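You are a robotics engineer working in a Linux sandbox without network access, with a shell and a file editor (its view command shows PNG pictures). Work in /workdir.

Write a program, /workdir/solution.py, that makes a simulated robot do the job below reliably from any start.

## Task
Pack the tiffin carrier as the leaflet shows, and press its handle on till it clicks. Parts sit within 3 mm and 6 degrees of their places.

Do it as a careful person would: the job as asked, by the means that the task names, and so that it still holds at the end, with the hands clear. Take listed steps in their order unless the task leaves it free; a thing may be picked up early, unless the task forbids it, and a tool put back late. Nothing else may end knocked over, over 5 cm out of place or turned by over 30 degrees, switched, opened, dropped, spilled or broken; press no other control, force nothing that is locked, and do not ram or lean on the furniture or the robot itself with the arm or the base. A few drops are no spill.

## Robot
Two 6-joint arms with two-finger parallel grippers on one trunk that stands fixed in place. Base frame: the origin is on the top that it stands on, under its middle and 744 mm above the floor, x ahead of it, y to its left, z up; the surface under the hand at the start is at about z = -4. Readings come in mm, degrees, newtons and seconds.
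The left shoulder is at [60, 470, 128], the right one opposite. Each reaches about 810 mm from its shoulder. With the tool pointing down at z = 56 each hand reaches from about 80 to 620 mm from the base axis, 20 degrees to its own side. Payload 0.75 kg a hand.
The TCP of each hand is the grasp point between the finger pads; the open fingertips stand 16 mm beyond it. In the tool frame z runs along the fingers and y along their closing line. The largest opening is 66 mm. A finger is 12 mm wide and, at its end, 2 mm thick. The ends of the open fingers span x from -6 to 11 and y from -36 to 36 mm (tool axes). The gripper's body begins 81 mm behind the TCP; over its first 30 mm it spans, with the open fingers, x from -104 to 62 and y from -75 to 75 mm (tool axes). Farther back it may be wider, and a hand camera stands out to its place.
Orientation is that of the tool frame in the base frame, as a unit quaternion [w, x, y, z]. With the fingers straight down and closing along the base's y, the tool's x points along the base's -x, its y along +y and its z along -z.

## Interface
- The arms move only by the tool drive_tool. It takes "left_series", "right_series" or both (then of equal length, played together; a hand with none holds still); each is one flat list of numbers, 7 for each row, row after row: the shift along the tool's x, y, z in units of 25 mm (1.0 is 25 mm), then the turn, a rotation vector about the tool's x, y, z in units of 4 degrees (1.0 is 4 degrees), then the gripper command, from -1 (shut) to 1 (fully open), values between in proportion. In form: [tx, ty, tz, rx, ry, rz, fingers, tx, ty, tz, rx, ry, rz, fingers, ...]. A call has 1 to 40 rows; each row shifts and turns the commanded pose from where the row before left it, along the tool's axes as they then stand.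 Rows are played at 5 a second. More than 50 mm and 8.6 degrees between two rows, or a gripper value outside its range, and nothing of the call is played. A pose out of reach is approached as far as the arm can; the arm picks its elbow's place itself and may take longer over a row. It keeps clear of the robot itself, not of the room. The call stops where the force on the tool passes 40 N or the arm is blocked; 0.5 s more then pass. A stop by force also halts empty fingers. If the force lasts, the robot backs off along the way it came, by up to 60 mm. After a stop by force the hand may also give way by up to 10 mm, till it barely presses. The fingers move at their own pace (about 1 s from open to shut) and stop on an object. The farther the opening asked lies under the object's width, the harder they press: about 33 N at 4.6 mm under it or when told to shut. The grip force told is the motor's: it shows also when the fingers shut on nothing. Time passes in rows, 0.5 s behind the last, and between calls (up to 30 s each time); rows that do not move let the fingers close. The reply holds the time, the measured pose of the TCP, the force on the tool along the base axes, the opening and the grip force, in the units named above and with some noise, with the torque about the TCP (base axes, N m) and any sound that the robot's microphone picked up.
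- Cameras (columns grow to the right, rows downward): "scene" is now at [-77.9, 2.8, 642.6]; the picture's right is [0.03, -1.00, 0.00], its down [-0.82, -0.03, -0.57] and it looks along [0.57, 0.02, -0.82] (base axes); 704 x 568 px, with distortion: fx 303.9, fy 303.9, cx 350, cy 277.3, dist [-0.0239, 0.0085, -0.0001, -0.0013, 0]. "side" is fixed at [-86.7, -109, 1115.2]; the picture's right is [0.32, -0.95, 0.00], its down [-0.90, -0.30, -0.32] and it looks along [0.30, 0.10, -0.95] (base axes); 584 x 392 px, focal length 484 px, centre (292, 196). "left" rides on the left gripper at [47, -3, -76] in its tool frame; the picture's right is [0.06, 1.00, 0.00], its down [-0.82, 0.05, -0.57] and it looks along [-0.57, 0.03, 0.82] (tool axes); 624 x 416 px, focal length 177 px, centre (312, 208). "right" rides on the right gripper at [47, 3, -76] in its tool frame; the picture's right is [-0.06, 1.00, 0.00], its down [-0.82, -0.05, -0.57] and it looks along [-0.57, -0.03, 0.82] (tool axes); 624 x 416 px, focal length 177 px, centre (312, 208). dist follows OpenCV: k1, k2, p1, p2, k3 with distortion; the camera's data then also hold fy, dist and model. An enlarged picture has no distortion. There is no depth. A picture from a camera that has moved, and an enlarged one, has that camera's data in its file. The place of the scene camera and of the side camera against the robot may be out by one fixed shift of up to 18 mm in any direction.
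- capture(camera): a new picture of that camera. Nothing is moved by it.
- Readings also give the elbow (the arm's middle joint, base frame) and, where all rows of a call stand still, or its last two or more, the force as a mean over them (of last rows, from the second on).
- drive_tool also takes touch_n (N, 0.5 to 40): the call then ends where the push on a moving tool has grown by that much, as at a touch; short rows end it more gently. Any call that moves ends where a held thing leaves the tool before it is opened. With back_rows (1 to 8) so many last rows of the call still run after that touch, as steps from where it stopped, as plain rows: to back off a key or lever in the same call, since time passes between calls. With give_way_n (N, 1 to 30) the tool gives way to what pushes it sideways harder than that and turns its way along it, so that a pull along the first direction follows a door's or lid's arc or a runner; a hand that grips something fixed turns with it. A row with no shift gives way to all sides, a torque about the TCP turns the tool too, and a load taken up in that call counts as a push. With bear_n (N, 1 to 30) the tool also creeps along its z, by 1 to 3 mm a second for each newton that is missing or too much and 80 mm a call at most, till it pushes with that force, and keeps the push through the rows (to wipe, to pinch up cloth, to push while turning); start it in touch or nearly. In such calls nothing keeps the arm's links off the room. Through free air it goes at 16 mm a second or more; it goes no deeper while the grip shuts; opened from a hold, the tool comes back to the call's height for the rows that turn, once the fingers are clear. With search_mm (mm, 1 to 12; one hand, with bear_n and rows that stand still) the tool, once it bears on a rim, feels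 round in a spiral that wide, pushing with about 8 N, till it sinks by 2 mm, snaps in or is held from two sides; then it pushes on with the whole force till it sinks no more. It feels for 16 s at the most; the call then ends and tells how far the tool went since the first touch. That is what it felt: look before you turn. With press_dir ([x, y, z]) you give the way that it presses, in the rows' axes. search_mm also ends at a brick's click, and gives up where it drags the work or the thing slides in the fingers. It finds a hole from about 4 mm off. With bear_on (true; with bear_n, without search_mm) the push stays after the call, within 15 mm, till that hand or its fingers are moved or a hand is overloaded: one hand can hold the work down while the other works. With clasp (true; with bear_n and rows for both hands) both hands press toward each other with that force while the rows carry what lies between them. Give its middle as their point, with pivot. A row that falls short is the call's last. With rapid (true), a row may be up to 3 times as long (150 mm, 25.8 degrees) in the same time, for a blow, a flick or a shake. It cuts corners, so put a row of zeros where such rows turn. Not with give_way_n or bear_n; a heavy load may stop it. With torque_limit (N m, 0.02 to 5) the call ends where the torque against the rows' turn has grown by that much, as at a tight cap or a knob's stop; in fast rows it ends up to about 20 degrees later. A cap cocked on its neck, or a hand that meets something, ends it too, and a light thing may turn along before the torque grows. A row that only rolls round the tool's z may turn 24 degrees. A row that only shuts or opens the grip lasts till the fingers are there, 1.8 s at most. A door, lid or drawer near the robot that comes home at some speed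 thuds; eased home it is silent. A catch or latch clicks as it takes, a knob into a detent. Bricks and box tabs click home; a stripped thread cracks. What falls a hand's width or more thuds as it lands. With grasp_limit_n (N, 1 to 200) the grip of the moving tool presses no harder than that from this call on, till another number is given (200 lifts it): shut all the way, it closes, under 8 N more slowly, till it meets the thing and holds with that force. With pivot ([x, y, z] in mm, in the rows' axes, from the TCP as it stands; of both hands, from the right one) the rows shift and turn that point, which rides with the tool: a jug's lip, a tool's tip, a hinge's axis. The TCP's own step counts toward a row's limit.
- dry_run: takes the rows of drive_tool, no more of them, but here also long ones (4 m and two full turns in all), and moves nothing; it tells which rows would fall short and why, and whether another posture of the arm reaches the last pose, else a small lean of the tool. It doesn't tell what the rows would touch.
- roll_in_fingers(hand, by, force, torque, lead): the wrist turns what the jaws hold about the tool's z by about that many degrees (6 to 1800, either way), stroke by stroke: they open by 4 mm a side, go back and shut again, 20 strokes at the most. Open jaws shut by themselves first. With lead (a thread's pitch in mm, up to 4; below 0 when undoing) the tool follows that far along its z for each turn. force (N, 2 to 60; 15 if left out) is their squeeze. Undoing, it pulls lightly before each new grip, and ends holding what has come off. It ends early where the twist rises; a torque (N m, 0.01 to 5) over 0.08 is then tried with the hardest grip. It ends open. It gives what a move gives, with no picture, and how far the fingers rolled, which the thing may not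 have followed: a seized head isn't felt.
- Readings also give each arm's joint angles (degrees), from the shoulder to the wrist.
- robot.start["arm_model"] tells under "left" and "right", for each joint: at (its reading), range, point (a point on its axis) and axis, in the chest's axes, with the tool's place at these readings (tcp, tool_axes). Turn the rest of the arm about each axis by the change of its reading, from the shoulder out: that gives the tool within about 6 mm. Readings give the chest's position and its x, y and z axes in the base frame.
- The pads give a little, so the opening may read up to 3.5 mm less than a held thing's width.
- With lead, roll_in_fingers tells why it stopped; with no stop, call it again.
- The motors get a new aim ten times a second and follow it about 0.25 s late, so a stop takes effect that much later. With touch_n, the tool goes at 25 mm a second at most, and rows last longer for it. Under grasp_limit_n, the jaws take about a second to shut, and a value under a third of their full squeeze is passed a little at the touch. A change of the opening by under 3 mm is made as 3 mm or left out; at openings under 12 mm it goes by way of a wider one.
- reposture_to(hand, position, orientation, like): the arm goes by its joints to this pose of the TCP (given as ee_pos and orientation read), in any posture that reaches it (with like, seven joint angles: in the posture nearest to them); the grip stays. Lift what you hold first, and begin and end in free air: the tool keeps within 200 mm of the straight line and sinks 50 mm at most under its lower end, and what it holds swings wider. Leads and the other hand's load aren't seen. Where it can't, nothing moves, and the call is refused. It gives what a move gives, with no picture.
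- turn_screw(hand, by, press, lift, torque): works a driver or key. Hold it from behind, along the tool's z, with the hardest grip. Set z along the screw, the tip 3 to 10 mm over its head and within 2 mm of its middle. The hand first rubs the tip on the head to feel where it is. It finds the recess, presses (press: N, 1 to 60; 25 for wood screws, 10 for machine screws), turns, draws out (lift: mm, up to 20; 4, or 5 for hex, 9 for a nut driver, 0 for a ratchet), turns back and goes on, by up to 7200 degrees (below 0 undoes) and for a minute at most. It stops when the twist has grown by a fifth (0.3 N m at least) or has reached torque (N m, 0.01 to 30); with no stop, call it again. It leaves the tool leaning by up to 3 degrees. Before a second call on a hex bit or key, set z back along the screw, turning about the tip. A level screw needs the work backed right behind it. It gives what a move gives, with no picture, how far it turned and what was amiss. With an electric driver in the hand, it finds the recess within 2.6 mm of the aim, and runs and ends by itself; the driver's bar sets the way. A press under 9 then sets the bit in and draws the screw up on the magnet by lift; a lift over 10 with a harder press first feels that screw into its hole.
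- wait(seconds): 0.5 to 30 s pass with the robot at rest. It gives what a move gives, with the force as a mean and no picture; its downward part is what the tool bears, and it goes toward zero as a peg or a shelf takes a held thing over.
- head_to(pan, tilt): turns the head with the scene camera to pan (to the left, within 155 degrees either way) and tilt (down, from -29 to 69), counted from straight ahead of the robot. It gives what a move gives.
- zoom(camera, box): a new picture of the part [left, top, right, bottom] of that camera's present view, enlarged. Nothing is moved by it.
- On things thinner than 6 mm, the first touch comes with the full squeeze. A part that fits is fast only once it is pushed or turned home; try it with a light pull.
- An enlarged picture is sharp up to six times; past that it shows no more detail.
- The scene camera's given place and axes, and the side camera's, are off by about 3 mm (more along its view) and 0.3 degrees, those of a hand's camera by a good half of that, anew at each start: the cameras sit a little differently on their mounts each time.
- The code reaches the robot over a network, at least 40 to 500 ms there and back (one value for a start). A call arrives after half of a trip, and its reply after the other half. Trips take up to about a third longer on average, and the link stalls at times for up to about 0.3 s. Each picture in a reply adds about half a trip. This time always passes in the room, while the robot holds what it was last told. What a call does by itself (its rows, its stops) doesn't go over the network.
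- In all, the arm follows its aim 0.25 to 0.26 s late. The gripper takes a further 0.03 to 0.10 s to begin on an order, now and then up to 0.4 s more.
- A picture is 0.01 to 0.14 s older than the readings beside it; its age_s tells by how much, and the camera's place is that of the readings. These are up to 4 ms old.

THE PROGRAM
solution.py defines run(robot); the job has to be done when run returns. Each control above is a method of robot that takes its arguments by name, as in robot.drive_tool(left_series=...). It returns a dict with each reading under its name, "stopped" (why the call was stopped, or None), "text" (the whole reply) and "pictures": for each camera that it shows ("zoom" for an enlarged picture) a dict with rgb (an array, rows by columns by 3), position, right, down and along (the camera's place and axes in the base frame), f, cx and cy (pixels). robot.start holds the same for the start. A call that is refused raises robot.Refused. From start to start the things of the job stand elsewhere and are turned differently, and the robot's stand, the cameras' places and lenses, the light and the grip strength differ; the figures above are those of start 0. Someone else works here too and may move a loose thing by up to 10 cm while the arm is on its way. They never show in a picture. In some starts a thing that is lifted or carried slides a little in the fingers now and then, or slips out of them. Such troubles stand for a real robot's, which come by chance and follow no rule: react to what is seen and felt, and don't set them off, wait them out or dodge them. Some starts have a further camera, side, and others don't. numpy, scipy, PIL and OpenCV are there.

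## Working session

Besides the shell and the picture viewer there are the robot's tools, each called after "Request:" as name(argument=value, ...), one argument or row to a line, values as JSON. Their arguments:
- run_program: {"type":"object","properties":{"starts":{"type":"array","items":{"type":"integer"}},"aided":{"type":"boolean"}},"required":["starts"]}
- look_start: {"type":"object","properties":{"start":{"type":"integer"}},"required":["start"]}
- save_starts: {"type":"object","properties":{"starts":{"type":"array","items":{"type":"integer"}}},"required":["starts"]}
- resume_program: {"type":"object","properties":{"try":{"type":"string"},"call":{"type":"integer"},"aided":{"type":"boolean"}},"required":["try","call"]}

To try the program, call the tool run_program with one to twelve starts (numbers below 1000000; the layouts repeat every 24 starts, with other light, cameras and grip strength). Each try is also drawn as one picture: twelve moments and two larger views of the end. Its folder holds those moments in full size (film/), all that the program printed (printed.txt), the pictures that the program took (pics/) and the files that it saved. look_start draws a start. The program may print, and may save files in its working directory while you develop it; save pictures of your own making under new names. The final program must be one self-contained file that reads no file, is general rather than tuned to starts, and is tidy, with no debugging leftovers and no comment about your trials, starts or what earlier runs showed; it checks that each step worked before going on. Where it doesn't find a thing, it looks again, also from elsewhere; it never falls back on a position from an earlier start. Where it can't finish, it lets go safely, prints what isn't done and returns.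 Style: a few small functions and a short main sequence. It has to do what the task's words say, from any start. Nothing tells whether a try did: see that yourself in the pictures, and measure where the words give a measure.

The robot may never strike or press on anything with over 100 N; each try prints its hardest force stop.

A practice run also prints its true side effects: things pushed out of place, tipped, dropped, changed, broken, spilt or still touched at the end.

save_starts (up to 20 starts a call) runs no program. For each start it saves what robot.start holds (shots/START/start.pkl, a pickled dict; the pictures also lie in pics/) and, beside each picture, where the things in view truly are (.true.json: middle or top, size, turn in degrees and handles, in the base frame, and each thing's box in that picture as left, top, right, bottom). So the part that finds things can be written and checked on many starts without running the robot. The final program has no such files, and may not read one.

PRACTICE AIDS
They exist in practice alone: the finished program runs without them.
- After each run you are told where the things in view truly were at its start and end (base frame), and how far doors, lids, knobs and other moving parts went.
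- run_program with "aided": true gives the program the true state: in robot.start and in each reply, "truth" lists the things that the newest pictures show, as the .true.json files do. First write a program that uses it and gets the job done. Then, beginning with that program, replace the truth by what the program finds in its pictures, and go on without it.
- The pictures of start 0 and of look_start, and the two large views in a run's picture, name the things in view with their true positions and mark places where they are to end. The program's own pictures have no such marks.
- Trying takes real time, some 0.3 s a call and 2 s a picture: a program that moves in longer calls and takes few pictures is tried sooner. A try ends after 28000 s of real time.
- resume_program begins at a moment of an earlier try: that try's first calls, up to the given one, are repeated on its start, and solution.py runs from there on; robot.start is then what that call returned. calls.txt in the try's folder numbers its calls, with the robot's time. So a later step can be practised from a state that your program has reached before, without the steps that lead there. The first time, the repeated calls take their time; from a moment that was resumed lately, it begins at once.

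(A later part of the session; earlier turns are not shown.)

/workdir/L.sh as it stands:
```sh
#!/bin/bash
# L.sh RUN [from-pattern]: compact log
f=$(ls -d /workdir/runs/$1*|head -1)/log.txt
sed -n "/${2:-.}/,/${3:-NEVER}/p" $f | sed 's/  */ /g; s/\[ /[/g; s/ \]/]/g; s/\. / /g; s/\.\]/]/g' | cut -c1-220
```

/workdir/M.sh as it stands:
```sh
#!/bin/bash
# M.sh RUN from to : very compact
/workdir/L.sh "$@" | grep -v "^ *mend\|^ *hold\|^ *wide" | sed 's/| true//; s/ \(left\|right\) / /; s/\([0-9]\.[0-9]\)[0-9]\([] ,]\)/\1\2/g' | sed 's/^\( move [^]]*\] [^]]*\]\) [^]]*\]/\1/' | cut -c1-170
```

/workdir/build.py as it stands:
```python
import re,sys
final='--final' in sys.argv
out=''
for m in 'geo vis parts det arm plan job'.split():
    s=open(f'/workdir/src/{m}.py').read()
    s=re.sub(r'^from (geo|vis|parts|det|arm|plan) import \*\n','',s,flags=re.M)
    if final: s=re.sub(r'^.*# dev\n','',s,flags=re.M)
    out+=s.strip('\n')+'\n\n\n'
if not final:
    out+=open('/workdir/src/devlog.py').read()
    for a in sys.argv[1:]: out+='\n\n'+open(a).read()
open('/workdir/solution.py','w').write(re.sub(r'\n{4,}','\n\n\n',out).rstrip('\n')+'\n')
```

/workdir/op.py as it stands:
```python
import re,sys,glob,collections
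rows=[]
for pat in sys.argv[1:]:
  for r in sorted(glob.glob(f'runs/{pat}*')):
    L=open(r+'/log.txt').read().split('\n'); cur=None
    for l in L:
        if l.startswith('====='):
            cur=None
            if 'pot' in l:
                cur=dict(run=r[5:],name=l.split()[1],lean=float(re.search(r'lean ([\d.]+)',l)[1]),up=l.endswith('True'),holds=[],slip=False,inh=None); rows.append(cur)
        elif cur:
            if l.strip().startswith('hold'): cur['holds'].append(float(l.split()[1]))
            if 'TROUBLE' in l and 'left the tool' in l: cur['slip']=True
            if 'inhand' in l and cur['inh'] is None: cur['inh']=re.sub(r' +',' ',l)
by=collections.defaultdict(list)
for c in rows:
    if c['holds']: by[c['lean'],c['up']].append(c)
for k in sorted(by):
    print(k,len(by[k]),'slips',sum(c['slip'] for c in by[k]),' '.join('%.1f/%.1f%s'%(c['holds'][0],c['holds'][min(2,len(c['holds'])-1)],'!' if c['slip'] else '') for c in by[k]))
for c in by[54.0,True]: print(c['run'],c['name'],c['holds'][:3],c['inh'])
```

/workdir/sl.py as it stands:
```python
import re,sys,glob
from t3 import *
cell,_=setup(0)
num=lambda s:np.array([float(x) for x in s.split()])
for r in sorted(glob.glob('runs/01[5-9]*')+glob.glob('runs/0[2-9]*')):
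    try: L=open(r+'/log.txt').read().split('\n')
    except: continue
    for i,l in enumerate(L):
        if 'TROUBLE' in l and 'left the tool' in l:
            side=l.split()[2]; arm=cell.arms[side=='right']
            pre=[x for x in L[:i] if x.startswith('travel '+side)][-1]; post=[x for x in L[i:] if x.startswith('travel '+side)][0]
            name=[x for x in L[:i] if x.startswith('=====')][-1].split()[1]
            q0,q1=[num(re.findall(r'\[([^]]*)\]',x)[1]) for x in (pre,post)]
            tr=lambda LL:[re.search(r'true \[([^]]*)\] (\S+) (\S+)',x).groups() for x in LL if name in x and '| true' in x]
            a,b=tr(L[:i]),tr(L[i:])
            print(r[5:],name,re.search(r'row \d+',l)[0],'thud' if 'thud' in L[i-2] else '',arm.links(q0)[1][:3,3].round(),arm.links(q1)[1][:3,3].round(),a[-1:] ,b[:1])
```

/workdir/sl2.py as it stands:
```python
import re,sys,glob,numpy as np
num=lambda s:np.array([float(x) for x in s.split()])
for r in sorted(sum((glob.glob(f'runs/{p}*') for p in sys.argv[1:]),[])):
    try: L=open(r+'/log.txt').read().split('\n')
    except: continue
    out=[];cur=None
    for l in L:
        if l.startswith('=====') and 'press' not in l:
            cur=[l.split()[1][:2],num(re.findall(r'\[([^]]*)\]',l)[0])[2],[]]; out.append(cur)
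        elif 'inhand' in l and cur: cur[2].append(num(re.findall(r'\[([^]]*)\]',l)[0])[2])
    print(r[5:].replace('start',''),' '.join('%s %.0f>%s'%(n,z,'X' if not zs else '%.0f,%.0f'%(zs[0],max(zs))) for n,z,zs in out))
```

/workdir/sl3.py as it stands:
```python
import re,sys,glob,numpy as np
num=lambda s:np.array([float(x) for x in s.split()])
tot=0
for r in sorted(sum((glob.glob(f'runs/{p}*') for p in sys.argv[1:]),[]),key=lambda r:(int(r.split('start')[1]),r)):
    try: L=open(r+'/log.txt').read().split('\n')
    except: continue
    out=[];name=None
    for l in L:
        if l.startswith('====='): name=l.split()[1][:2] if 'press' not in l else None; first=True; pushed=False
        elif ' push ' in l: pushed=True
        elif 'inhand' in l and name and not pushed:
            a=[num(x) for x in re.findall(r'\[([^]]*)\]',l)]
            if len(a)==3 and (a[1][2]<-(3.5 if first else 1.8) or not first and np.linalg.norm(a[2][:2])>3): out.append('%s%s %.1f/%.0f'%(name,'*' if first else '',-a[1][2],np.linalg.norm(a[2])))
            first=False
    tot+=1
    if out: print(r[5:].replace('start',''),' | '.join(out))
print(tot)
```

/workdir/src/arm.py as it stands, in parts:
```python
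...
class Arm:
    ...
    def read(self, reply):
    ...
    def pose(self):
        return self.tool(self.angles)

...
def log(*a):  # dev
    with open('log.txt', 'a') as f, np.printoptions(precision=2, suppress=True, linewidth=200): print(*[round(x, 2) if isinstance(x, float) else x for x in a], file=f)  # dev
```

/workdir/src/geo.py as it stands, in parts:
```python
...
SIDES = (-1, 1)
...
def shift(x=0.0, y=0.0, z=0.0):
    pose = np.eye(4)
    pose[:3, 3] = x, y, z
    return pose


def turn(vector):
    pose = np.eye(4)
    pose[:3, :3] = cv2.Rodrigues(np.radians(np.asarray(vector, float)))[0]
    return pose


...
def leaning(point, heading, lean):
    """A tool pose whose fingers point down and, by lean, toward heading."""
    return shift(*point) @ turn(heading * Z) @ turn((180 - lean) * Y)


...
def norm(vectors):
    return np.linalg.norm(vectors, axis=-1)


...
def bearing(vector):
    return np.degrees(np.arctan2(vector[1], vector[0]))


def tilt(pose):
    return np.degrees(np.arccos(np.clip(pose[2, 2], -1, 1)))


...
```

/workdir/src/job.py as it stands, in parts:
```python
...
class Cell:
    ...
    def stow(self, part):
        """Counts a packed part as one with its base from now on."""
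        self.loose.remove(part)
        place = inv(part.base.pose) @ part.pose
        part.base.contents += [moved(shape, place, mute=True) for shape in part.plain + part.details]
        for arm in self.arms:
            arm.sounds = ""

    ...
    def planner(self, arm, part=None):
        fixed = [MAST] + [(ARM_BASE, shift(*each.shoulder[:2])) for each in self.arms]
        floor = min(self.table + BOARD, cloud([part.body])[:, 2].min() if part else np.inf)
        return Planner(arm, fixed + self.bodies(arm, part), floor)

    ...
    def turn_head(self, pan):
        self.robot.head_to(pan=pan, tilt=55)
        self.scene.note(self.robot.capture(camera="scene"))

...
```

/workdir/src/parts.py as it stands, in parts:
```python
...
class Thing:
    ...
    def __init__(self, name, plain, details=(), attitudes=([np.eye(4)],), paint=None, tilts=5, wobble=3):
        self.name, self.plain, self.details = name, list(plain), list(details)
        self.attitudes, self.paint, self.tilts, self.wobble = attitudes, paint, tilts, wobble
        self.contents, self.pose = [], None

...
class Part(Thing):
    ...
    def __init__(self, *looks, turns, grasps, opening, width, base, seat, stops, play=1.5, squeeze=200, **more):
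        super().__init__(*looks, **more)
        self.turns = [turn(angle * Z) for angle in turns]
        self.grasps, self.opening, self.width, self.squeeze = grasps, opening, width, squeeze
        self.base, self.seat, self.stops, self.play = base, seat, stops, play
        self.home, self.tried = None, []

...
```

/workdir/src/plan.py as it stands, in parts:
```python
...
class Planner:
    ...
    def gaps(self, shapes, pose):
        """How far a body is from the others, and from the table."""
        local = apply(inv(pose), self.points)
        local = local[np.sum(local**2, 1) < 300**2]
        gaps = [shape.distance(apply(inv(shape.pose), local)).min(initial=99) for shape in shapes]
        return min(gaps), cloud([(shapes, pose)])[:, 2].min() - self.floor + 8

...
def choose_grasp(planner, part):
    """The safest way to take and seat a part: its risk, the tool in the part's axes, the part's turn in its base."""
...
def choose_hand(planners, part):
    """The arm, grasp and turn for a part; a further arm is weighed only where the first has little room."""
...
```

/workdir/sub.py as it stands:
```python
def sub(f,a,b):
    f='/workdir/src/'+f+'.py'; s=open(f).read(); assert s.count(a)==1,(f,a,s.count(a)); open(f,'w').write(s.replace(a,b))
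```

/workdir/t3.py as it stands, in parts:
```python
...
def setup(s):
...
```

```bash
cd /workdir && cat ih4.py; cat > ih5.py <<'E'
import re,sys,glob,numpy as np,collections
num=lambda s:np.array([float(x) for x in s.split()])
by=collections.defaultdict(list)
for r in sorted(sum((glob.glob(f'runs/{p}*') for p in sys.argv[1:]),[])):
    L=open(r+'/log.txt').read().split('\n'); cur=None; seen=set()
    for l in L:
        if l.startswith('====='):
            cur=None
            if 'pot' in l and l.split()[1] not in seen: cur=[round(float(re.search(r'lean ([\d.]+)',l)[1])),l.endswith('True'),l.split()[1]]
        elif 'inhand' in l and cur:
            a=[num(x) for x in re.findall(r'\[([^]]*)\]',l)]; by[cur[0],cur[1]].append((np.linalg.norm(a[2]),a[0][2])); seen.add(cur[2]); cur=None
for k in sorted(by):
    v=np.array(by[k]); print(k,len(v),'rot',np.sort(v[:,0]).round().astype(int),'z %.1f +- %.1f'%(v[:,1].mean(),v[:,1].std()))
E
python3 ih5.py 016 017 018 019 021; echo; python3 ih5.py 023 024 025
```

```text
import re,sys,glob,collections
from fr import *
A=Arm.__new__(Arm); A.shoulder=np.zeros(3)
br=lambda l:[np.array(x.split(),float) for x in re.findall(r'\[([-\d. e+]*)\]',l)]
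S=collections.defaultdict(list)
for f in sorted(sum((glob.glob(f'runs/{a}*/log.txt') for a in sys.argv[1:]),[])):
    for seg in open(f).read().split('===== ')[1:]:
        m=re.match(r'(\w+) pot (\w+) \S+ lean (\S+) \[(.*)\] up (\w+)',seg)
        if not m or 'inhand' not in seg or '  hold' not in seg: continue
        L=seg.split('  inhand')[0].split('\n'); tr=[l for l in L if l.startswith('travel '+m[2])]; T=A.links(br(tr[-1])[-1])[1]; h0=unit(A.links(br(tr[0])[-1])[1][:3,2]*[1,1,0])
        c=br(seg.split('  inhand')[1].split('\n')[0])[2]; h=unit(T[:3,2]*[1,1,0]); y=np.cross(Z,h); g=np.array(m[4].split(),float); s=-np.sign(g[0]*g[1])
        H=[float(l.split()[1]) for l in L if l.startswith('  hold')]; e=br(seg.split('  hold')[0].split('\n')[-2])[0]
        S[float(m[3]),m[5]].append((e[2],e@h0,s*e@np.cross(Z,h0),H[0],H[-1],-c@y,s*c@h,s*c[2],s))
for k in sorted(S):
    v=np.array(S[k]); print(k,len(v),'mean',v.mean(0).round(1),'sd',v.std(0).round(1))
    if len(v)>15:
        M=np.c_[np.ones(len(v)),v[:,:3]]
        for nm,b in (('open',v[:,3]),('pitch',v[:,5]),('yaw',v[:,7]),('p+y',v[:,5]+v[:,7])):
            c=np.linalg.lstsq(M,b,rcond=None)[0]; print('   ',nm,'const,z,fwd,side',c,(M@c-b).std().round(2))
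(36, False) 11 rot [ 1  1  1  2  2  3  3  7  7  8 10] z -3.7 +- 2.4
(36, True) 36 rot [1 1 1 1 1 1 1 1 1 1 1 1 1 1 2 2 2 2 2 2 2 2 2 3 3 3 3 4 4 4 4 5 5 5 5 5] z -1.9 +- 2.6
(42, False) 2 rot [2 5] z -1.4 +- 0.2
(42, True) 12 rot [ 1  1  1  1  2  2  3  3  3  4  5 10] z -1.2 +- 1.3
(48, False) 5 rot [ 2  4  4  5 10] z 0.1 +- 1.4
(48, True) 47 rot [ 1  1  2  2  2  2  3  3  3  3  3  3  3  3  4  4  4  4  4  4  4  4  4  5
  5  5  5  5  5  5  5  5  5  5  5  6  6  6  7  7  9  9  9 10 11 11 12] z -1.5 +- 1.9
(54, False) 1 rot [8] z -1.9 +- 0.0
(54, True) 27 rot [ 1  1  3  3  3  4  4  4  4  5  5  6  6  7  7  7  7  7  7  7  8  9 10 10
 11 11 11] z -1.4 +- 1.5

(36, False) 8 rot [1 1 2 2 3 3 4 5] z -6.5 +- 1.5
(36, True) 21 rot [1 1 1 1 1 1 1 1 1 1 1 2 2 2 2 2 2 3 4 6 7] z -2.1 +- 1.8
(42, True) 9 rot [1 1 2 2 2 3 3 4 5] z 0.7 +- 1.5
(48, False) 1 rot [4] z -1.3 +- 0.0
(48, True) 33 rot [0 0 0 1 1 1 1 1 1 1 1 2 2 2 3 3 3 3 3 3 3 3 3 3 3 3 4 4 4 4 4 5 5] z 0.6 +- 2.2
(54, True) 16 rot [1 1 1 1 1 2 2 3 3 3 3 3 3 3 4 6] z 2.2 +- 1.4
```

```bash
cd /workdir; cp -r src src_v6; ls shots | tr '\n' ' '; cat > t18.py <<'E'
from t3 import *
for s in [int(a) for a in sys.argv[1:]]:
    cell,T=setup(s); out=[]
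    for p in cell.parts[:5]:
        if p.pose is None: cell.loose.remove(p); continue
        if 'pot' in p.name:
            arm=sorted(cell.arms,key=lambda arm:-arm.sign*p.pose[1,3])[0]; G=p.grasps; rs=[]
            for L in (36,42,48,54):
                p.grasps=[g for g in G if abs(180-tilt(g)-L)<1]
                r=choose_grasp(cell.planner(arm,p),p)[0]; rs.append('%3d'%(100*(r-L/500)) if r<9 else '  -')
            out.append(p.name[:2]+' '.join(rs))
        p.pose=p.base.pose@shift(z=p.seat); cell.stow(p)
    print('%2d'%s,' | '.join(out),flush=True)
E
export OMP_NUM_THREADS=1; (python3 t18.py 0 1 2 3 4 5 7 8 9 10 11 > a.txt & python3 t18.py 12 13 14 15 16 17 18 19 20 22 23 > b.txt; wait); cat a.txt b.txt
```

```text
0 1 10 11 12 13 14 15 16 17 18 19 2 20 22 23 25 28 29 3 30 4 5 7 8 9  0 ye 61  62  55  69 | gr 63  51  43  47 | bl 28  27  28  30 | pi 44  61  54  73
 1 ye 64  38  31  31 | gr 63  53  48  57 | bl 43  51  50  47 | pi 29  30  37  40
 2 ye 59  42  41  48 | gr  -  53  41  42 | bl 31  30  29  32 | pi  -  35  29  33
 3 ye 50  40  38  43 | gr  -   -  62  41 | bl 27  28  35  41 | pi  -   -  58  53
 4 ye 48  53  55  59 | gr  -  92  51  43 | bl 28  29  31  34 | pi  -  65  28  26
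 5 ye 56  45  49  63 | gr  - 170  52  43 | bl 25  25  26  29 | pi  - 156  41  29
 7 ye  - 138  93 105 | gr 61  39  36  43 | bl  - 110  31  26 | pi 26  26  26  28
 8 ye117  46  36  41 | gr 61  39  36  40 | bl124  50  40  41 | pi 23  23  24  26
 9 ye 92  71  70  81 | gr 61  47  40  44 | bl 35  33  38  46 | pi 39  46  57  73
10 ye  -  77  62  77 | gr 61  38  36  44 | bl  -  56  40  37 | pi 35  33  40  42
11 ye 42  44  43  45 | gr  -   -  72  56 | bl 32  34  38  41 | pi  -   -  65  73
12 ye 60  47  44  49 | gr 66  54  48  58 | bl 33  37  35  37 | pi 33  31  40  40
13 ye 43  42  28  30 | gr  -   -  86  50 | bl 30  38  37  39 | pi  -   - 130 137
14 ye 64  38  33  36 | gr 66  39  37  44 | bl 34  27  26  27 | pi 30  25  25  27
15 ye  - 135  37  32 | gr 61  43  38  46 | bl  - 139  48  39 | pi 29  31  33  37
16 ye 51  35  32  32 | gr 76  58  55  69 | bl 37  49  45  43 | pi 47  25  24  27
17 ye 41  43  44  47 | gr  - 108  60  58 | bl 29  29  30  38 | pi  - 175  79  68
18 ye 53  34  27  28 | gr  -   -  89  64 | bl 31  28  27  28 | pi  -   -  61  41
19 ye 65  43  40  47 | gr 61  39  36  41 | bl 33  38  44  46 | pi 58  55  64  90
20 ye 52  34  32  36 | gr  -  66  62  68 | bl 27  27  28  32 | pi  -  45  29  30
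22 ye 74  40  28  29 | gr 55  37  29  33 | bl 83  49  40  41 | pi 53  39  36  40
23 ye 46  40  34  36 | gr159  59  49  48 | bl 29  29  31  37 | pi217  91  86  96
```

```bash
cd /workdir && for r in 025_start103 025_start53 025_start55; do echo $r; sed -n '/===== sauce/,/===== pink/p' runs/$r/log.txt | grep "misfit\| push \|=====" | sed 's/  */ /g' | awk '/push/{printf "P "; next} /=====/{printf "\n"; next} {gsub(/[][]/,""); printf "(%.1f %.1f %.1f) ", $2,$3,$4}'; echo; done
```

```text
025_start103

(-18.7 0.7 45.8) (-0.7 0.1 14.8) (-0.7 -0.3 -22.5) P (0.2 0.8 -44.1) (0.1 0.7 -43.8) 
(0.1 0.5 -43.5) (-13.4 3.5 40.2) (-0.1 0.5 14.7) (-0.8 0.6 -23.9) (0.2 -0.2 -23.9) P (0.2 -0.3 -44.3) (0.2 -0.5 -43.8) 
(0.1 -0.5 -43.7) 

025_start53

(-1.5 -15.8 37.4) (-0.3 0.6 15.8) (-0.1 -1.3 -21.6) (0.1 -0.9 -23.4) P (-0.6 1.6 -42.7) P (0.9 3.1 -45.0) (-0.3 0.1 -44.2) (-0.7 -1.0 -44.1) 
(-0.6 -0.8 -43.5) (-3.7 -13.9 40.6) (-0.1 0.4 15.0) (-0.4 -0.1 -25.2) P (0.7 1.5 -44.5) (0.4 0.4 -44.7) (0.1 0.2 -43.9) 
(0.1 0.3 -44.0) 

025_start55

(-15.2 1.4 38.2) (-2.1 -0.9 14.2) (1.9 0.5 16.7) (0.3 -1.0 15.3) (-0.5 0.9 -23.9) (-0.4 -1.7 -23.4) (0.4 0.8 -23.2) P (0.7 -0.3 -43.8) P (0.6 -0.6 -43.6) P (0.7 -0.6 -43.6) (0.4 -0.5 -43.3) 
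(0.8 -0.2 -43.8) (-13.8 5.0 41.6) (-0.3 -1.4 14.5) (-0.4 -0.1 14.6) (-0.6 0.9 -23.6) (0.2 0.2 -24.2) P (1.4 -0.4 -43.6) P (1.4 -0.4 -43.8) P (1.0 -0.6 -43.8) (0.8 -0.5 -43.4) 
(1.1 -0.3 -43.7) 
```

```bash
cd /workdir && cat > e1.py <<'E'
from sub import sub
sub('parts', "seat=-45.5, stops=[15, -24]", "seat=-44, stops=[15, -24]")
sub('parts', '''    pinches = [turn(side * angle * Z) @ leaning((53.5, 3.5 * side, (lean - 48) / 5), -90 * side, lean)
               for side, angle, lean in product(SIDES, (36, 42, 48, 52), (36, 42, 48, 54))]
''', '''    pinches = [turn(side * angle * Z) @ leaning((53.5, 3.5 * side, z), -90 * side, lean)
               for side, angle in product(SIDES, (36, 42, 48, 52))
               for lean, z in ((36, -2.5), (42, -2.5), (48, -1), (54, 0.5))]
''')
sub('parts', '''                turns=(0, 180), grasps=grasps, opening=40, width=4, base=frame, seat=seat, stops=stops)''',
'''                turns=(0, 180), grasps=grasps, opening=40, width=4, base=frame, seat=seat, stops=stops, lean_cost=0.012)''')
sub('parts', '''    def __init__(self, *looks, turns, grasps, opening, width, base, seat, stops, play=1.5, squeeze=200, **more):
        super().__init__(*looks, **more)
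        self.turns = [turn(angle * Z) for angle in turns]
''', '''    def __init__(self, *looks, turns, grasps, opening, width, base, seat, stops, play=1.5, squeeze=200,
                 lean_cost=0.002, **more):
        super().__init__(*looks, **more)
        self.turns, self.lean_cost = [turn(angle * Z) for angle in turns], lean_cost
''')
sub('parts', '''    def over_base(self):''', '''    def doubt(self, grasp):
        """What speaks against a grasp: each degree that it leans more than others, and each time it has been tried."""
        failures = sum(np.allclose(grasp[2], other[2]) for other in self.tried)
        return self.lean_cost * (max(map(tilt, self.grasps)) - tilt(grasp)) + 0.08 * failures

    def over_base(self):''')
sub('plan', '''        failures = sum(np.allclose(grasp[2], other[2]) for other in part.tried)
        ends, doubt = [], (180 - tilt(grasp)) / 500 + 0.06 * failures
''', '''        ends, doubt = [], part.doubt(grasp)
''')
sub('job', '''    def turn_head(self, pan):
        self.robot.head_to(pan=pan, tilt=55)
''', '''    def turn_head(self, pan):
        self.robot.head_to(pan=pan, tilt=63 if pan else 55)
''')
sub('job', "range(130, 600, 140)", "range(-10, 600, 140)")
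E
python3 e1.py; cat sub.py; cat > t19.py <<'E'
from t3 import *
# can a part be taken where it might land after a fall?
cell,T=setup(23)
y=cell.parts[0]; y.pose=y.base.pose@shift(z=y.seat); cell.stow(y)
p=cell.parts[1]
for x,yy,a in [(42,234,91),(42,234,20),(100,100,50),(150,0,0),(120,-200,130),(200,0,90),(560,450,30),(10,150,0),(30,-250,0)]:
    p.pose=shift(x,yy,cell.table+56.4)@turn(a*Z); t0=time.time()
    print(x,yy,a,['%.2f'%choose_grasp(cell.planner(arm,p),p)[0] for arm in cell.arms],'%.0fs'%(time.time()-t0),flush=True)
E
export OMP_NUM_THREADS=1; (python3 t19.py > a.txt & python3 t3.py 0 1 2 3 4 5 7 8 9 10 11 13 17 18 23 > b.txt; wait); cat a.txt; sed 's/ [0-9]*s//g' b.txt
```

```text
def sub(f,a,b):
    f='/workdir/src/'+f+'.py'; s=open(f).read(); assert s.count(a)==1,(f,a,s.count(a)); open(f,'w').write(s.replace(a,b))
42 234 91 ['0.78', '9.00'] 3s
42 234 20 ['2.23', '0.83'] 4s
100 100 50 ['0.64', '0.59'] 5s
150 0 0 ['0.47', '0.41'] 5s
120 -200 130 ['9.00', '0.56'] 3s
200 0 90 ['9.00', '9.00'] 2s
560 450 30 ['0.53', '9.00'] 3s
10 150 0 ['0.60', '9.00'] 3s
30 -250 0 ['0.64', '0.80'] 5s
0 yell 0.69 L42 | gree 0.58 L48 | blue 0.28 L36 |auc 0.33 L0 | pink 0.44 L36 | lid 0.24 L50 | hand 0.23 L33
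1 yell 0.46 L48 | gree 0.62 L42 | blue 0.44 L36 |auc 0.38 L0 | pink 0.29 L36 | lid 0.30 L50 | hand 0.24 L33
2 yell 0.52 L42 | gree 0.60 L42 | blue 0.31 L36 |auc 0.34 L0 | pink 0.42 L42 | lid 0.29 L40 | hand 0.27 L47
3 yell 0.50 L36 | gree 0.64 L54 | blue 0.27 L36 |auc 0.32 L0 | pink 0.74 L48 | lid 0.23 L30 | hand 0.35 L47
4 yell 0.49 L36 | gree 0.66 L48 | blue 0.29 L36 |auc 0.33 L0 | pink 0.43 L48 | lid 0.28 L20 | hand 0.70 L94
5 yell 0.54 L42 | gree 0.65 L48 | blue 0.25 L36 |auc 0.75 L20 | pink 0.54 L48 | lid 0.24 L30 | hand 0.30 L52
7 yell 1.08/9.00 L48 | gree 0.46 L42 | blue 0.45 L48 |auc 0.37 L0 | pink 0.27 L36 | lid 0.43 L50 | hand 0.28 L33
8 yell 0.55 L42 | gree 0.46 L42 | blue 0.58 L42 |auc 0.38 L0 | pink 0.24 L36 | lid 0.37 L50 | hand 0.22 L33
9 yell 0.82 L42 | gree 0.55 L42 | blue 0.35 L36 |auc 0.34 L0 | pink 0.39 L36 | lid 0.28 L50 | hand 0.22 L33
10 yell 0.84 L42 | gree 0.46 L42 | blue 0.62 L42 |auc 0.32 L0 | pink 0.35 L36 | lid 0.30 L50 | hand 0.29 L33
11 yell 0.43 L36 | gree 0.78 L54 | blue 0.33 L36 |auc 0.33 L0 | pink 0.79 L48 | lid 0.25 L30 | hand 0.31 L52
13 yell 0.44 L36 | gree 0.73 L54 | blue 0.39 L36 |auc 0.33 L0 | pink 1.45/9.00 L48 | lid 0.34 L30 | hand 0.39 L52
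17 yell 0.42 L36 | gree 0.74 L48 | blue 0.29 L36 |auc 0.35 L0 | pink 0.93/9.00 L48 | lid 0.23 L40 | hand 0.34 L47
18 yell 0.42 L48 | gree 0.85 L54 | blue 0.32 L36 |auc 0.32 L0 | pink 0.63 L54 | lid 0.30 L30 | hand 0.33 L52
23 yell 0.46 L36 | gree 0.66 L42 | blue 0.29 L36 |auc 0.36 L0 | pink 0.97/9.00 L42 | lid 0.24 L40 | hand 0.27 L47
```

```bash
cd /workdir && cat mv.py | head -20; python3 mv.py 016 017 018 019 021 023 024 025 2>&1 | cut -c1-150 | head -30; grep -l "no room\|no clear way" runs/0{15,16,17,18,19,2}*/printed.txt
```

```text
import glob,re,numpy as np,sys
for d in sorted(sum([glob.glob('runs/'+a+'*') for a in sys.argv[1:]],[])):
    last={}
    for l in open(d+'/log.txt'):
        if l.startswith('  hold'): last={k:v for k,v in last.items() if k!=cur}
        m=re.match(r'===== (.*?) (left|right)',l)
        if m: cur=m[1]
        m=re.match(r'#\d+ +(\S+) (.*?) sup.*true \[(.*?)\] (\S+) (\S+)',l)
        if m:
            p=np.array(m[3].split()+[m[4],m[5]],float)
            if m[2] in last and m[1] in('sight','inspect','base') and np.linalg.norm((p-last[m[2]])[:2])>15: print(d[5:],cur,'|',m[1],m[2],last[m[2]][:2],p-last[m[2]],round(np.linalg.norm((p-last[m[2]])[:2])))
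            last[m[2]]=p
016_start27 sauce cup | base pink pot [337. 358.] [ 17. -54.   0.  -1.   0.] 57
016_start47 blue pot | sight blue pot [ 401. -267.] [-54. -36.   0.   0.   0.] 65
017_start34 blue pot | sight blue pot [ 431. -158.] [-79. -59.   0.   1.   0.] 99
017_start42 green pot | base frame [409. -69.] [ 8. 13. -1. 11. -1.] 15
018_start41 lid | sight lid [ 156. -233.] [ 48.  39.  -2. -10.  -2.] 62
019_start15 sauce cup | sight sauce cup [426. 432.] [-43. -45.   0.  -3.   0.] 62
019_start26 sauce cup | sight sauce cup [425. 385.] [-16. -15.   0.   0.   0.] 22
019_start26 sauce cup | sight sauce cup [409. 370.] [-33. -31.   0.  -1.   0.] 45
021_start58 green pot | sight green pot [415. 290.] [-20.  48.   0.   1.   0.] 52
021_start59 blue pot | sight blue pot [ 392. -299.] [-21. -85.   0.   0.   0.] 88
023_start42 blue pot | sight blue pot [ 440. -287.] [-34. -55.   0.   1.   0.] 65
023_start59 green pot | sight green pot [392. 133.] [-10.  13.   0.   0.   0.] 16
023_start66 blue pot | sight blue pot [ 440. -287.] [-32. -53.   0.   1.   0.] 62
025_start47 yellow pot | sight yellow pot [ 341. -440.] [ 2. 30.  0. -1.  0.] 30
025_start47 yellow pot | inspect blue pot [ 401. -267.] [-10.  20.   0.  19.   0.] 22
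025_start53 blue pot | sight blue pot [ 410. -371.] [-88. -14.   0.   0.   0.] 89
runs/015_start3/printed.txt
```

```bash
cd /workdir && cat > t20.py <<'E'
from t3 import *
rng=np.random.default_rng(int(sys.argv[1])); n=bad=0
R=lambda p:{'lid':55,'handle':60,'sauce cup':22,'frame':66}.get(p.name,62)
for s in [int(a) for a in sys.argv[1:]]:
    cell,T=setup(s)
    for p in cell.parts:
        if p.pose is None: cell.loose.remove(p); continue
        home=p.pose
        for k in range(2 if 'pot' in p.name else 1):
            for _ in range(200):
                a=rng.uniform(0,6.283); d=rng.uniform(50,100); q=shift(d*np.cos(a),d*np.sin(a))@home
                p.pose=q
                if all(norm((q-o.pose)[:2,3])>R(p)+R(o)+10 for o in cell.loose if o is not p and o is not cell.leaflet and o.pose is not None) and cell.planner(cell.arms[0],p).gaps(*p.body)[0]>12: break
            else: continue
            arms=sorted(cell.arms,key=lambda arm:-arm.sign*p.pose[1,3]); n+=1
            try: choose_hand([cell.planner(arm,p) for arm in arms],p)
            except Trouble: bad+=1; print(s,p.name,home[:2,3].round(),q[:2,3].round(),round(bearing(q[:2,0])),flush=True)
        p.pose=p.base.pose@shift(z=p.seat); cell.stow(p)
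print(bad,'of',n)
E
export OMP_NUM_THREADS=1; (timeout 570 python3 t20.py 0 1 2 3 4 5 7 8 9 10 11 > a.txt & timeout 570 python3 t20.py 12 13 14 15 16 17 18 19 20 22 23 > b.txt; wait); cat a.txt b.txt
```

```text
0 of 121
0 of 121
```

```bash
cd /workdir; python3 build.py
```

```text
(no output)
```

Request:
run_program(
  starts=[47,47,47,66,42,37,110,27],
  aided=true,
)

```text
start 47: the program ran to its end; ended at 571 s after 369 calls; force stops 0; side effects: none; picture: runs/026_start47/film.png
truly, at the start (base frame, mm): tiffin frame middle [372.0, -48.0, 123.0], turned -90.0 degrees; yellow tiffin pot middle [341.0, -440.0, 31.0], turned 12.0 degrees; green tiffin pot middle [420.0, 171.0, 31.0], turned -100.0 degrees; blue tiffin pot middle [401.0, -267.0, 31.0], turned -73.0 degrees; pink tiffin pot middle [176.0, 330.0, 27.0], turned -84.0 degrees; chilli sauce cup middle [491.0, 269.0, 19.0], turned -32.0 degrees; tiffin lid middle [221.0, -289.0, 20.0], turned -163.0 degrees; carrying handle middle [264.0, 179.0, 31.0], turned -10.0 degrees; tiffin parts board middle [348.0, 251.0, -3.0], turned -100.0 degrees; tiffin parts board middle [338.0, -350.0, -3.0], turned -73.0 degrees; tiffin leaflet middle [620.0, -12.0, 125.0], turned -90.0 degrees
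truly, at the end (base frame, mm): tiffin frame middle [372.0, -48.0, 123.0], turned -90.0 degrees; yellow tiffin pot middle [373.0, -48.0, 25.0], turned 90.0 degrees; green tiffin pot middle [374.0, -48.0, 75.0], turned -90.0 degrees; blue tiffin pot middle [373.0, -48.0, 125.0], turned -90.0 degrees; pink tiffin pot middle [372.0, -48.0, 175.0], turned 89.0 degrees; chilli sauce cup middle [372.0, -48.0, 176.0], turned -32.0 degrees; tiffin lid middle [373.0, -49.0, 215.0], turned 57.0 degrees; carrying handle middle [372.0, -48.0, 264.0], turned -91.0 degrees; tiffin parts board middle [338.0, -350.0, -3.0], turned -73.0 degrees; tiffin parts board middle [348.0, 251.0, -3.0], turned -100.0 degrees
The tiffin carrier is packed, and its handle has clicked.

start 66: the program ran to its end; ended at 742 s after 404 calls; force stops 0; side effects: none; picture: runs/026_start66/film.png
truly, at the start (base frame, mm): tiffin frame middle [409.0, -67.0, 128.0], turned -80.0 degrees; yellow tiffin pot middle [412.0, -481.0, 36.0], turned 168.0 degrees; green tiffin pot middle [417.0, 157.0, 36.0], turned -111.0 degrees; blue tiffin pot middle [440.0, -287.0, 36.0], turned -68.0 degrees; pink tiffin pot middle [297.0, 358.0, 36.0], turned 41.0 degrees; chilli sauce cup middle [432.0, 279.0, 25.0], turned 32.0 degrees; tiffin lid middle [195.0, -302.0, 26.0], turned -44.0 degrees; carrying handle middle [265.0, 195.0, 36.0], turned -21.0 degrees; tiffin parts board middle [362.0, 248.0, 3.0], turned -111.0 degrees; tiffin leaflet middle [621.0, -61.0, 131.0], turned -93.0 degrees; tiffin parts board middle [384.0, -375.0, 3.0], turned -68.0 degrees
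truly, at the end (base frame, mm): tiffin frame middle [409.0, -67.0, 128.0], turned -80.0 degrees; yellow tiffin pot middle [409.0, -67.0, 31.0], turned 100.0 degrees; green tiffin pot middle [408.0, -67.0, 81.0], turned -80.0 degrees; blue tiffin pot middle [409.0, -67.0, 131.0], turned -80.0 degrees; pink tiffin pot middle [409.0, -67.0, 181.0], turned -80.0 degrees; chilli sauce cup middle [408.0, -67.0, 182.0], turned -53.0 degrees; tiffin lid middle [409.0, -68.0, 221.0], turned 16.0 degrees; carrying handle middle [409.0, -67.0, 270.0], turned -80.0 degrees; tiffin parts board middle [384.0, -375.0, 3.0], turned -68.0 degrees; tiffin parts board middle [362.0, 248.0, 3.0], turned -111.0 degrees
Setback: the pink pot has turned too far in the fingers
The tiffin carrier is packed, and its handle has clicked.

start 42: the program ran to its end; ended at 799 s after 479 calls; force stops 0; side effects: none; picture: runs/026_start42/film.png
truly, at the start (base frame, mm): tiffin frame middle [409.0, -67.0, 127.0], turned -80.0 degrees; yellow tiffin pot middle [411.0, -481.0, 35.0], turned 168.0 degrees; green tiffin pot middle [417.0, 157.0, 35.0], turned -111.0 degrees; blue tiffin pot middle [440.0, -287.0, 35.0], turned -68.0 degrees; pink tiffin pot middle [298.0, 358.0, 35.0], turned 41.0 degrees; chilli sauce cup middle [432.0, 279.0, 23.0], turned 32.0 degrees; tiffin lid middle [195.0, -303.0, 24.0], turned -44.0 degrees; carrying handle middle [266.0, 195.0, 35.0], turned -21.0 degrees; tiffin parts board middle [362.0, 248.0, 1.0], turned -111.0 degrees; tiffin leaflet middle [621.0, -62.0, 129.0], turned -93.0 degrees; tiffin parts board middle [384.0, -375.0, 1.0], turned -68.0 degrees
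truly, at the end (base frame, mm): tiffin frame middle [409.0, -67.0, 127.0], turned -80.0 degrees; yellow tiffin pot middle [410.0, -67.0, 30.0], turned 100.0 degrees; green tiffin pot middle [409.0, -67.0, 80.0], turned -80.0 degrees; blue tiffin pot middle [409.0, -66.0, 130.0], turned -80.0 degrees; pink tiffin pot middle [409.0, -66.0, 180.0], turned 101.0 degrees; chilli sauce cup middle [409.0, -65.0, 180.0], turned -106.0 degrees; tiffin lid middle [410.0, -67.0, 219.0], turned 179.0 degrees; carrying handle middle [409.0, -67.0, 268.0], turned -80.0 degrees; tiffin parts board middle [384.0, -375.0, 1.0], turned -68.0 degrees; tiffin parts board middle [362.0, 248.0, 1.0], turned -111.0 degrees
Setback: the green pot has turned too far in the fingers
Setback: the green pot has turned too far in the fingers
Setback: the green pot has turned too far in the fingers
The tiffin carrier is packed, and its handle has clicked.

start 37: the program ran to its end; ended at 604 s after 381 calls; force stops 0; side effects: none; picture: runs/026_start37/film.png
truly, at the start (base frame, mm): tiffin frame middle [402.0, -83.0, 123.0], turned -93.0 degrees; yellow tiffin pot middle [260.0, -521.0, 31.0], turned 133.0 degrees; green tiffin pot middle [419.0, 140.0, 31.0], turned -103.0 degrees; blue tiffin pot middle [445.0, -352.0, 31.0], turned 7.0 degrees; pink tiffin pot middle [265.0, 334.0, 31.0], turned 102.0 degrees; chilli sauce cup middle [446.0, 282.0, 19.0], turned 32.0 degrees; tiffin lid middle [125.0, -294.0, 16.0], turned -91.0 degrees; carrying handle middle [264.0, 156.0, 31.0], turned -13.0 degrees; tiffin parts board middle [351.0, 223.0, -3.0], turned -103.0 degrees; tiffin parts board middle [341.0, -370.0, -3.0], turned -76.0 degrees; tiffin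 leaflet middle [614.0, -53.0, 125.0], turned -90.0 degrees
truly, at the end (base frame, mm): tiffin frame middle [402.0, -82.0, 123.0], turned -93.0 degrees; yellow tiffin pot middle [403.0, -82.0, 26.0], turned -93.0 degrees; green tiffin pot middle [403.0, -82.0, 76.0], turned -93.0 degrees; blue tiffin pot middle [403.0, -82.0, 126.0], turned 87.0 degrees; pink tiffin pot middle [402.0, -83.0, 176.0], turned 86.0 degrees; chilli sauce cup middle [403.0, -83.0, 176.0], turned 29.0 degrees; tiffin lid middle [403.0, -83.0, 215.0], turned 87.0 degrees; carrying handle middle [402.0, -82.0, 264.0], turned 87.0 degrees; tiffin parts board middle [341.0, -370.0, -3.0], turned -76.0 degrees; tiffin parts board middle [351.0, 223.0, -3.0], turned -103.0 degrees
The tiffin carrier is packed, and its handle has clicked.

start 110: the program ran to its end; ended at 996 s after 515 calls; force stops 0; side effects: none; picture: runs/026_start110/film.png
truly, at the start (base frame, mm): tiffin frame middle [384.0, -11.0, 124.0], turned -103.0 degrees; yellow tiffin pot middle [312.0, -366.0, 32.0], turned 176.0 degrees; green tiffin pot middle [464.0, 212.0, 32.0], turned -107.0 degrees; blue tiffin pot middle [340.0, -190.0, 32.0], turned 65.0 degrees; pink tiffin pot middle [306.0, 424.0, 32.0], turned -3.0 degrees; chilli sauce cup middle [555.0, 340.0, 21.0], turned -47.0 degrees; tiffin lid middle [178.0, -190.0, 22.0], turned -34.0 degrees; carrying handle middle [310.0, 238.0, 32.0], turned -17.0 degrees; tiffin parts board middle [402.0, 299.0, -1.0], turned -107.0 degrees; tiffin parts board middle [318.0, -251.0, -1.0], turned -96.0 degrees; tiffin leaflet middle [639.0, 5.0, 126.0], turned -95.0 degrees
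truly, at the end (base frame, mm): tiffin frame middle [386.0, -12.0, 124.0], turned -98.0 degrees; yellow tiffin pot middle [387.0, -13.0, 27.0], turned -98.0 degrees; green tiffin pot middle [387.0, -12.0, 77.0], turned -98.0 degrees; blue tiffin pot middle [387.0, -11.0, 127.0], turned 83.0 degrees; pink tiffin pot middle [386.0, -12.0, 177.0], turned -97.0 degrees; chilli sauce cup middle [386.0, -13.0, 177.0], turned -164.0 degrees; tiffin lid middle [386.0, -12.0, 216.0], turned -171.0 degrees; carrying handle middle [386.0, -12.0, 265.0], turned -98.0 degrees; tiffin parts board middle [402.0, 299.0, -1.0], turned -107.0 degrees; tiffin parts board middle [318.0, -251.0, -1.0], turned -96.0 degrees
Setback: the right arm was stopped: stopped in row 7 (right hand): the held thing left the tool; the commanded pose is now the measured one
Setback: the right arm was stopped: stopped in row 11 (right hand): the held thing left the tool; the commanded pose is now the measured one
Setback: the right arm was stopped: stopped in row 11 (right hand): the held thing left the tool; the commanded pose is now the measured one
Setback: the green pot is not where it was
Setback: the left arm was stopped: stopped in row 8 (left hand): the held thing left the tool; the commanded pose is now the measured one
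The tiffin carrier is packed, and its handle has clicked.

start 27: the program ran to its end; ended at 758 s after 380 calls; force stops 0; side effects: none; picture: runs/026_start27/film.png
truly, at the start (base frame, mm): tiffin frame middle [380.0, -71.0, 121.0], turned -83.0 degrees; yellow tiffin pot middle [292.0, -484.0, 29.0], turned 177.0 degrees; green tiffin pot middle [450.0, 180.0, 29.0], turned -109.0 degrees; blue tiffin pot middle [433.0, -374.0, 29.0], turned 99.0 degrees; pink tiffin pot middle [337.0, 358.0, 29.0], turned -109.0 degrees; chilli sauce cup middle [493.0, 312.0, 18.0], turned 168.0 degrees; tiffin lid middle [203.0, -255.0, 19.0], turned 46.0 degrees; carrying handle middle [297.0, 213.0, 29.0], turned -19.0 degrees; tiffin parts board middle [391.0, 270.0, -4.0], turned -109.0 degrees; tiffin leaflet middle [618.0, -61.0, 124.0], turned -93.0 degrees; tiffin parts board middle [323.0, -367.0, -4.0], turned -83.0 degrees
truly, at the end (base frame, mm): tiffin frame middle [380.0, -72.0, 121.0], turned -83.0 degrees; yellow tiffin pot middle [380.0, -72.0, 24.0], turned -83.0 degrees; green tiffin pot middle [381.0, -72.0, 74.0], turned -84.0 degrees; blue tiffin pot middle [381.0, -71.0, 124.0], turned 97.0 degrees; pink tiffin pot middle [380.0, -72.0, 174.0], turned -84.0 degrees; chilli sauce cup middle [381.0, -70.0, 175.0], turned 176.0 degrees; tiffin lid middle [381.0, -73.0, 214.0], turned -97.0 degrees; carrying handle middle [380.0, -72.0, 263.0], turned -83.0 degrees; tiffin parts board middle [323.0, -367.0, -4.0], turned -83.0 degrees; tiffin parts board middle [391.0, 270.0, -4.0], turned -109.0 degrees
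The tiffin carrier is packed, and its handle has clicked.
```

```bash
cd /workdir && export OMP_NUM_THREADS=1; python3 sl.py | grep ^026 | sed 's/  */ /g'; python3 ih5.py 026; python3 sl3.py 026; python3 sl2.py 026; grep "=====\|TROUBLE\|thud" runs/026_start110/log.txt | sed 's/  */ /g' | cut -c1-90;  grep "=====\|TROUBLE\|inhand" runs/026_start42/log.txt | grep -B3 TROUBLE | sed 's/  */ /g' | cut -c1-110; grep "=====\|TROUBLE\|inhand" runs/026_start66/log.txt | grep -B3 TROUBLE | sed 's/  */ /g' | cut -c1-110
```

```text
026_start110 yellow row 7 [ 338. -473. 297.] [ 308. -436. 160.] [(' 312. -366. 32.', '176.0', '0')] [(' 311. -368. 32.', '177.0', '0')]
026_start110 yellow row 11 [ 340. -474. 297.] [ 312. -441. 190.] [(' 311. -368. 32.', '177.0', '0')] [(' 284. -400. 30.', '-170.0', '10')]
026_start110 yellow row 11 [ 343. -474. 300.] [ 293. -331. 199.] [(' 284. -400. 30.', '-170.0', '10')] [(' 318. -360. 32.', '-118.0', '0')]
026_start110 pink row 8 [341. 385. 143.] [328. 303. 255.] [('306. 424. 32.', '-3.0', '0')] [('371. 354. 32.', '-23.0', '0')]
(36, False) 3 rot [1 4 5] z -6.1 +- 1.3
(36, True) 7 rot [1 1 1 2 3 3 4] z -1.0 +- 1.8
(42, False) 2 rot [1 6] z -4.1 +- 0.9
(42, True) 1 rot [6] z -1.7 +- 0.0
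(48, True) 4 rot [1 3 3 3] z 0.4 +- 1.7
(54, True) 7 rot [ 1  2  3  4  6  6 12] z 1.4 +- 0.9
026_27 ha 2.1/0
026_66 pi 3.4/0
026_110 ye 0.2/5 | pi -0.5/5
6
026_110 ye -1>X ye 1>X ye -4>X ye -4>-5,-2 gr -1>X gr 1>3,5 bl -1>2,6 sa 38>39,39 pi -1>X pi -1>-3,-0 li 38>37,37 ha 50>50,50
026_27 ye -4>-8,-6 gr 3>2,5 bl -1>-2,-1 sa 38>39,39 pi 1>-1,0 li 39>40,40 ha 50>52,55
026_37 ye -4>-5,-3 gr 3>2,4 bl -1>1,1 sa 38>36,36 pi 3>1,1 li 39>38,39 ha 50>49,49
026_42 ye 1>-1,-0 gr 3>0,0 gr 3>3,3 gr 1>0,0 gr 3>2,4 bl -1>-1,-1 sa 38>39,39 pi 3>0,2 li 39>41,41 ha 50>48,48
026_47 ye -4>-6,-6 gr -1>-2,-1 bl -1>-3,-2 sa 38>35,35 pi -4>-3,-2 li 38>37,37 ha 50>46,47
026_66 ye 1>1,2 gr 3>1,3 bl -1>-1,1 sa 38>40,40 pi 3>3,3 pi 1>1,3 li 39>41,41 ha 50>49,49
===== yellow pot right 0.47 lean 42.0 [-38.66 -37.02 -0.83] up True
TROUBLE the right arm was stopped: stopped in row 7 (right hand): the held thing left the 
===== yellow pot right 0.48 lean 48.0 [-38.54 -37.16 0.86] up True
TROUBLE the right arm was stopped: stopped in row 11 (right hand): the held thing left the
===== yellow pot right 0.52 lean 36.0 [40.04 35.91 -3.97] up False
TROUBLE the right arm was stopped: stopped in row 11 (right hand): the held thing left the
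===== yellow pot right 0.63 lean 42.0 [40.13 35.78 -4.17] up False
===== green pot left 0.43 lean 42.0 [-38.66 37.02 -0.83] up True
TROUBLE the green pot is not where it was
===== green pot left 0.46 lean 48.0 [-38.54 37.16 0.86] up True
===== blue pot right 0.36 lean 36.0 [38.77 36.9 -1.03] up True
===== sauce cup left 0.33 lean 0.0 [ 0.87 0.5 38. ] up True
===== pink pot left 0.32 lean 36.0 [ 38.77 -36.9 -1.03] up True
TROUBLE the left arm was stopped: stopped in row 8 (left hand): the held thing left the to
===== pink pot left 0.5 lean 36.0 [ 38.77 -36.9 -1.03] up True
===== lid right 0.29 lean 50.0 [ 3.03 -2.54 37.62] up True
===== handle left 0.26 lean 41.41 [ 0.13 1.12 49.93] up True
===== press right 45.0
 inhand [ 34.3 -35.34 -0.83] [ 0.11 -0.05 0.35] [0.15 0.02 0.13]
===== green pot left 0.59 lean 54.0 [-38.4 37.31 2.52] up True
 inhand [-38.68 34.43 0.39] [-2.93 2.2 -2.36] [-5.54 0.47 2.24]
TROUBLE the green pot has turned too far in the fingers
===== green pot left 0.68 lean 54.0 [-38.4 37.31 2.52] up True
 inhand [-38.85 33.83 3.26] [-1.65 -0.95 -1.5 ] [-4.3 -3.28 -1.89]
TROUBLE the green pot has turned too far in the fingers
===== green pot left 0.78 lean 48.0 [-34.44 40.98 0.86] up True
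 inhand [-35.21 38.7 0.02] [-2.91 1.6 -0.5 ] [-3.2 -1.55 1.07]
TROUBLE the green pot has turned too far in the fingers
 inhand [ 1.05 0.68 39.86] [-0.21 -0.22 -0.15] [-0.27 0.52 0. ]
===== pink pot left 0.63 lean 54.0 [-34.29 41.12 2.52] up True
 inhand [-34.39 38.19 2.59] [-0.59 -2.57 0.58] [-8.94 -6.34 -3.53]
TROUBLE the pink pot has turned too far in the fingers
```

```bash
cd /workdir && ./M.sh 026_start110 "===== yellow" "===== green" | grep -v "sight\|inspect\|travel\|base" | head -40 | cut -c1-130; grep "hold " runs/026_start110/log.txt | head -14 | tr '\n' ';'
```

```text
===== yellow pot 0.4 lean 42.0 [-38.6 -37.0 -0.8] up True
 move [-0.0 -0.3 -0.5] [0.1 -0.2 0.0] [0.8, -1.5, 4.6]
 move [-0.2 -0.4 1.3] [0.0 -0.0 -0.1] [0.3, -0.2, 4.4]
 TEXT stopped in row 7 (right hand): the held thing the tool; the commanded pose is now the measured one
TROUBLE the arm was stopped: stopped in row 7 (right hand): the held thing left the tool; the commanded pose is now the measured o
 move [-0.2 -0.3 -0.2] [-0.0 0.2 -0.2] [-8.4, 1.7, -2.4]
===== yellow pot 0.4 lean 48.0 [-38.5 -37.1 0.8] up True
 move [-0.2 -1.3 -1.7] [0.0 0.3 -0.2] [10.2, -2.5, -2.8]
 move [-0.5 -0.9 -0.1] [0.0 0.0 0.0] [7.8, -2.3, -2.4]
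 TEXT stopped in row 11 (right hand): the held thing the tool; the commanded pose is now the measured one
TROUBLE the arm was stopped: stopped in row 11 (right hand): the held thing left the tool; the commanded pose is now the measured 
 move [-0.1 -0.0 -2.0] [0.2 0.2 0.2] [-8.4, 3.1, -2.0]
===== yellow pot 0.5 lean 36.0 [40.0 35.9 -3.9] up False
 move [-0.8 0.7 -0.3] [-0.1 0.1 0.3] [-1.0, 0.5, 4.9]
 move [0.3 -1.1 0.2] [-0.0 0.2 -0.0] [-1.0, 1.2, 5.5]
 TEXT stopped in row 11 (right hand): the held thing the tool; the commanded pose is now the measured one
TROUBLE the arm was stopped: stopped in row 11 (right hand): the held thing left the tool; the commanded pose is now the measured 
 move [-0.3 0.2 -1.8] [-0.6 0.3 0.2] [1.4, 1.1, -5.8]
===== yellow pot 0.6 lean 42.0 [40.1 35.7 -4.1] up False
 move [-0.5 -1.6 -1.8] [-0.1 0.3 -0.4] [-3.1, -0.1, 4.1]
 move [0.7 2.6 2.6] [0.3 0.0 0.1] [-6.1, -5.5, 2.3]
 move [0.0 -0.4 -0.9] [0.0 -0.1 0.0] [0.3, 1.0, 4.3]
 move [-0.9 -0.5 -1.7] [0.2 0.4 -0.5] [1.6, 1.4, -10.9]
#35 track yellow pot sup 0.7 [(265, 0.72)]  [369 -17 306] -88.0 3 err [-4 5.5 5.7] -0.2
 misfit [-10.0 14.4 340.8] [-2.2 -0.9 15.2]
 inhand [33.9 34.5 -5.0] [-4.7 2.2 0.3] [2.3 -2.8 -5.0]
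 move [1.2 1.5 -0.2] [0.1 0.0 -0.0] [-7.4, -16.0, -11.5]
 move [2.3 0.4 -4.7] [-0.3 0.0 -0.2] [9.3, 19.2, 5.7]
 move [-0.1 -0.7 1.7] [-0.0 0.0 -0.2] [1.5, 1.3, -8.3]
#37 track yellow pot sup 0.6 [(269, 0.7)]  [384 -12 292] -92.0 0 err [-4 5.8 5.8] -0.1
 misfit [-0.8 0.2 326.9] [-0.2 0.1 11.3]
 inhand [34.0 34.3 -5] [-0.1 0.0 0.1] [-0.1 -0.2 0.1]
 move [-0.3 -0.0 2.0] [0.3 -0.1 0.2] [-0.4, -2.0, -0.8]
 move [-0.0 0.2 0.6] [-0.0 -0 0.0] [-7.5, -17.2, -10.8]
#39 track yellow pot sup 0.6 [(247, 0.67)]  [383 -11 256] -103.0 0 err [-3.2 5.4 6] -0.4
 misfit [-0.7 0.7 291.0] [-0.1 -0.1 0.0]
 inhand [34.9 33.6 -4.4] [-0.8 -0.7 -0.6] [0.1 -0.2 -0.0]
 move [-0.9 2.4 -3.3] [-0.0 -0.1 0.1] [6.4, 18.5, 2.8]
 move [0.3 -1.1 -1.3] [-0.4 0.2 0.0] [1.5, 4.3, -6.6]
 move [1.1 -0.5 -0.6] [0.3 -0.1 -0.2] [7.0, 17.4, 1.3]
  hold 4.2 33.6 97.5;  hold 0.0 26.1 101.7;  hold 0.0 26.1 101.7;  hold 4.2 32.8 153.9;  hold 0.0 25.6 158.8;  hold 0.0 25.6 158.8;  hold 3.0 33.6 209.1;  hold 0.0 26.0 214.2;  hold 0.0 26.0 214.2;  hold 4.6 32.9 267.9;  hold 4.2 32.9 271.1;  hold 4.2 32.8 278.9;  hold 4.2 33.0 286.3;  hold 3.8 32.5 291.1;
```

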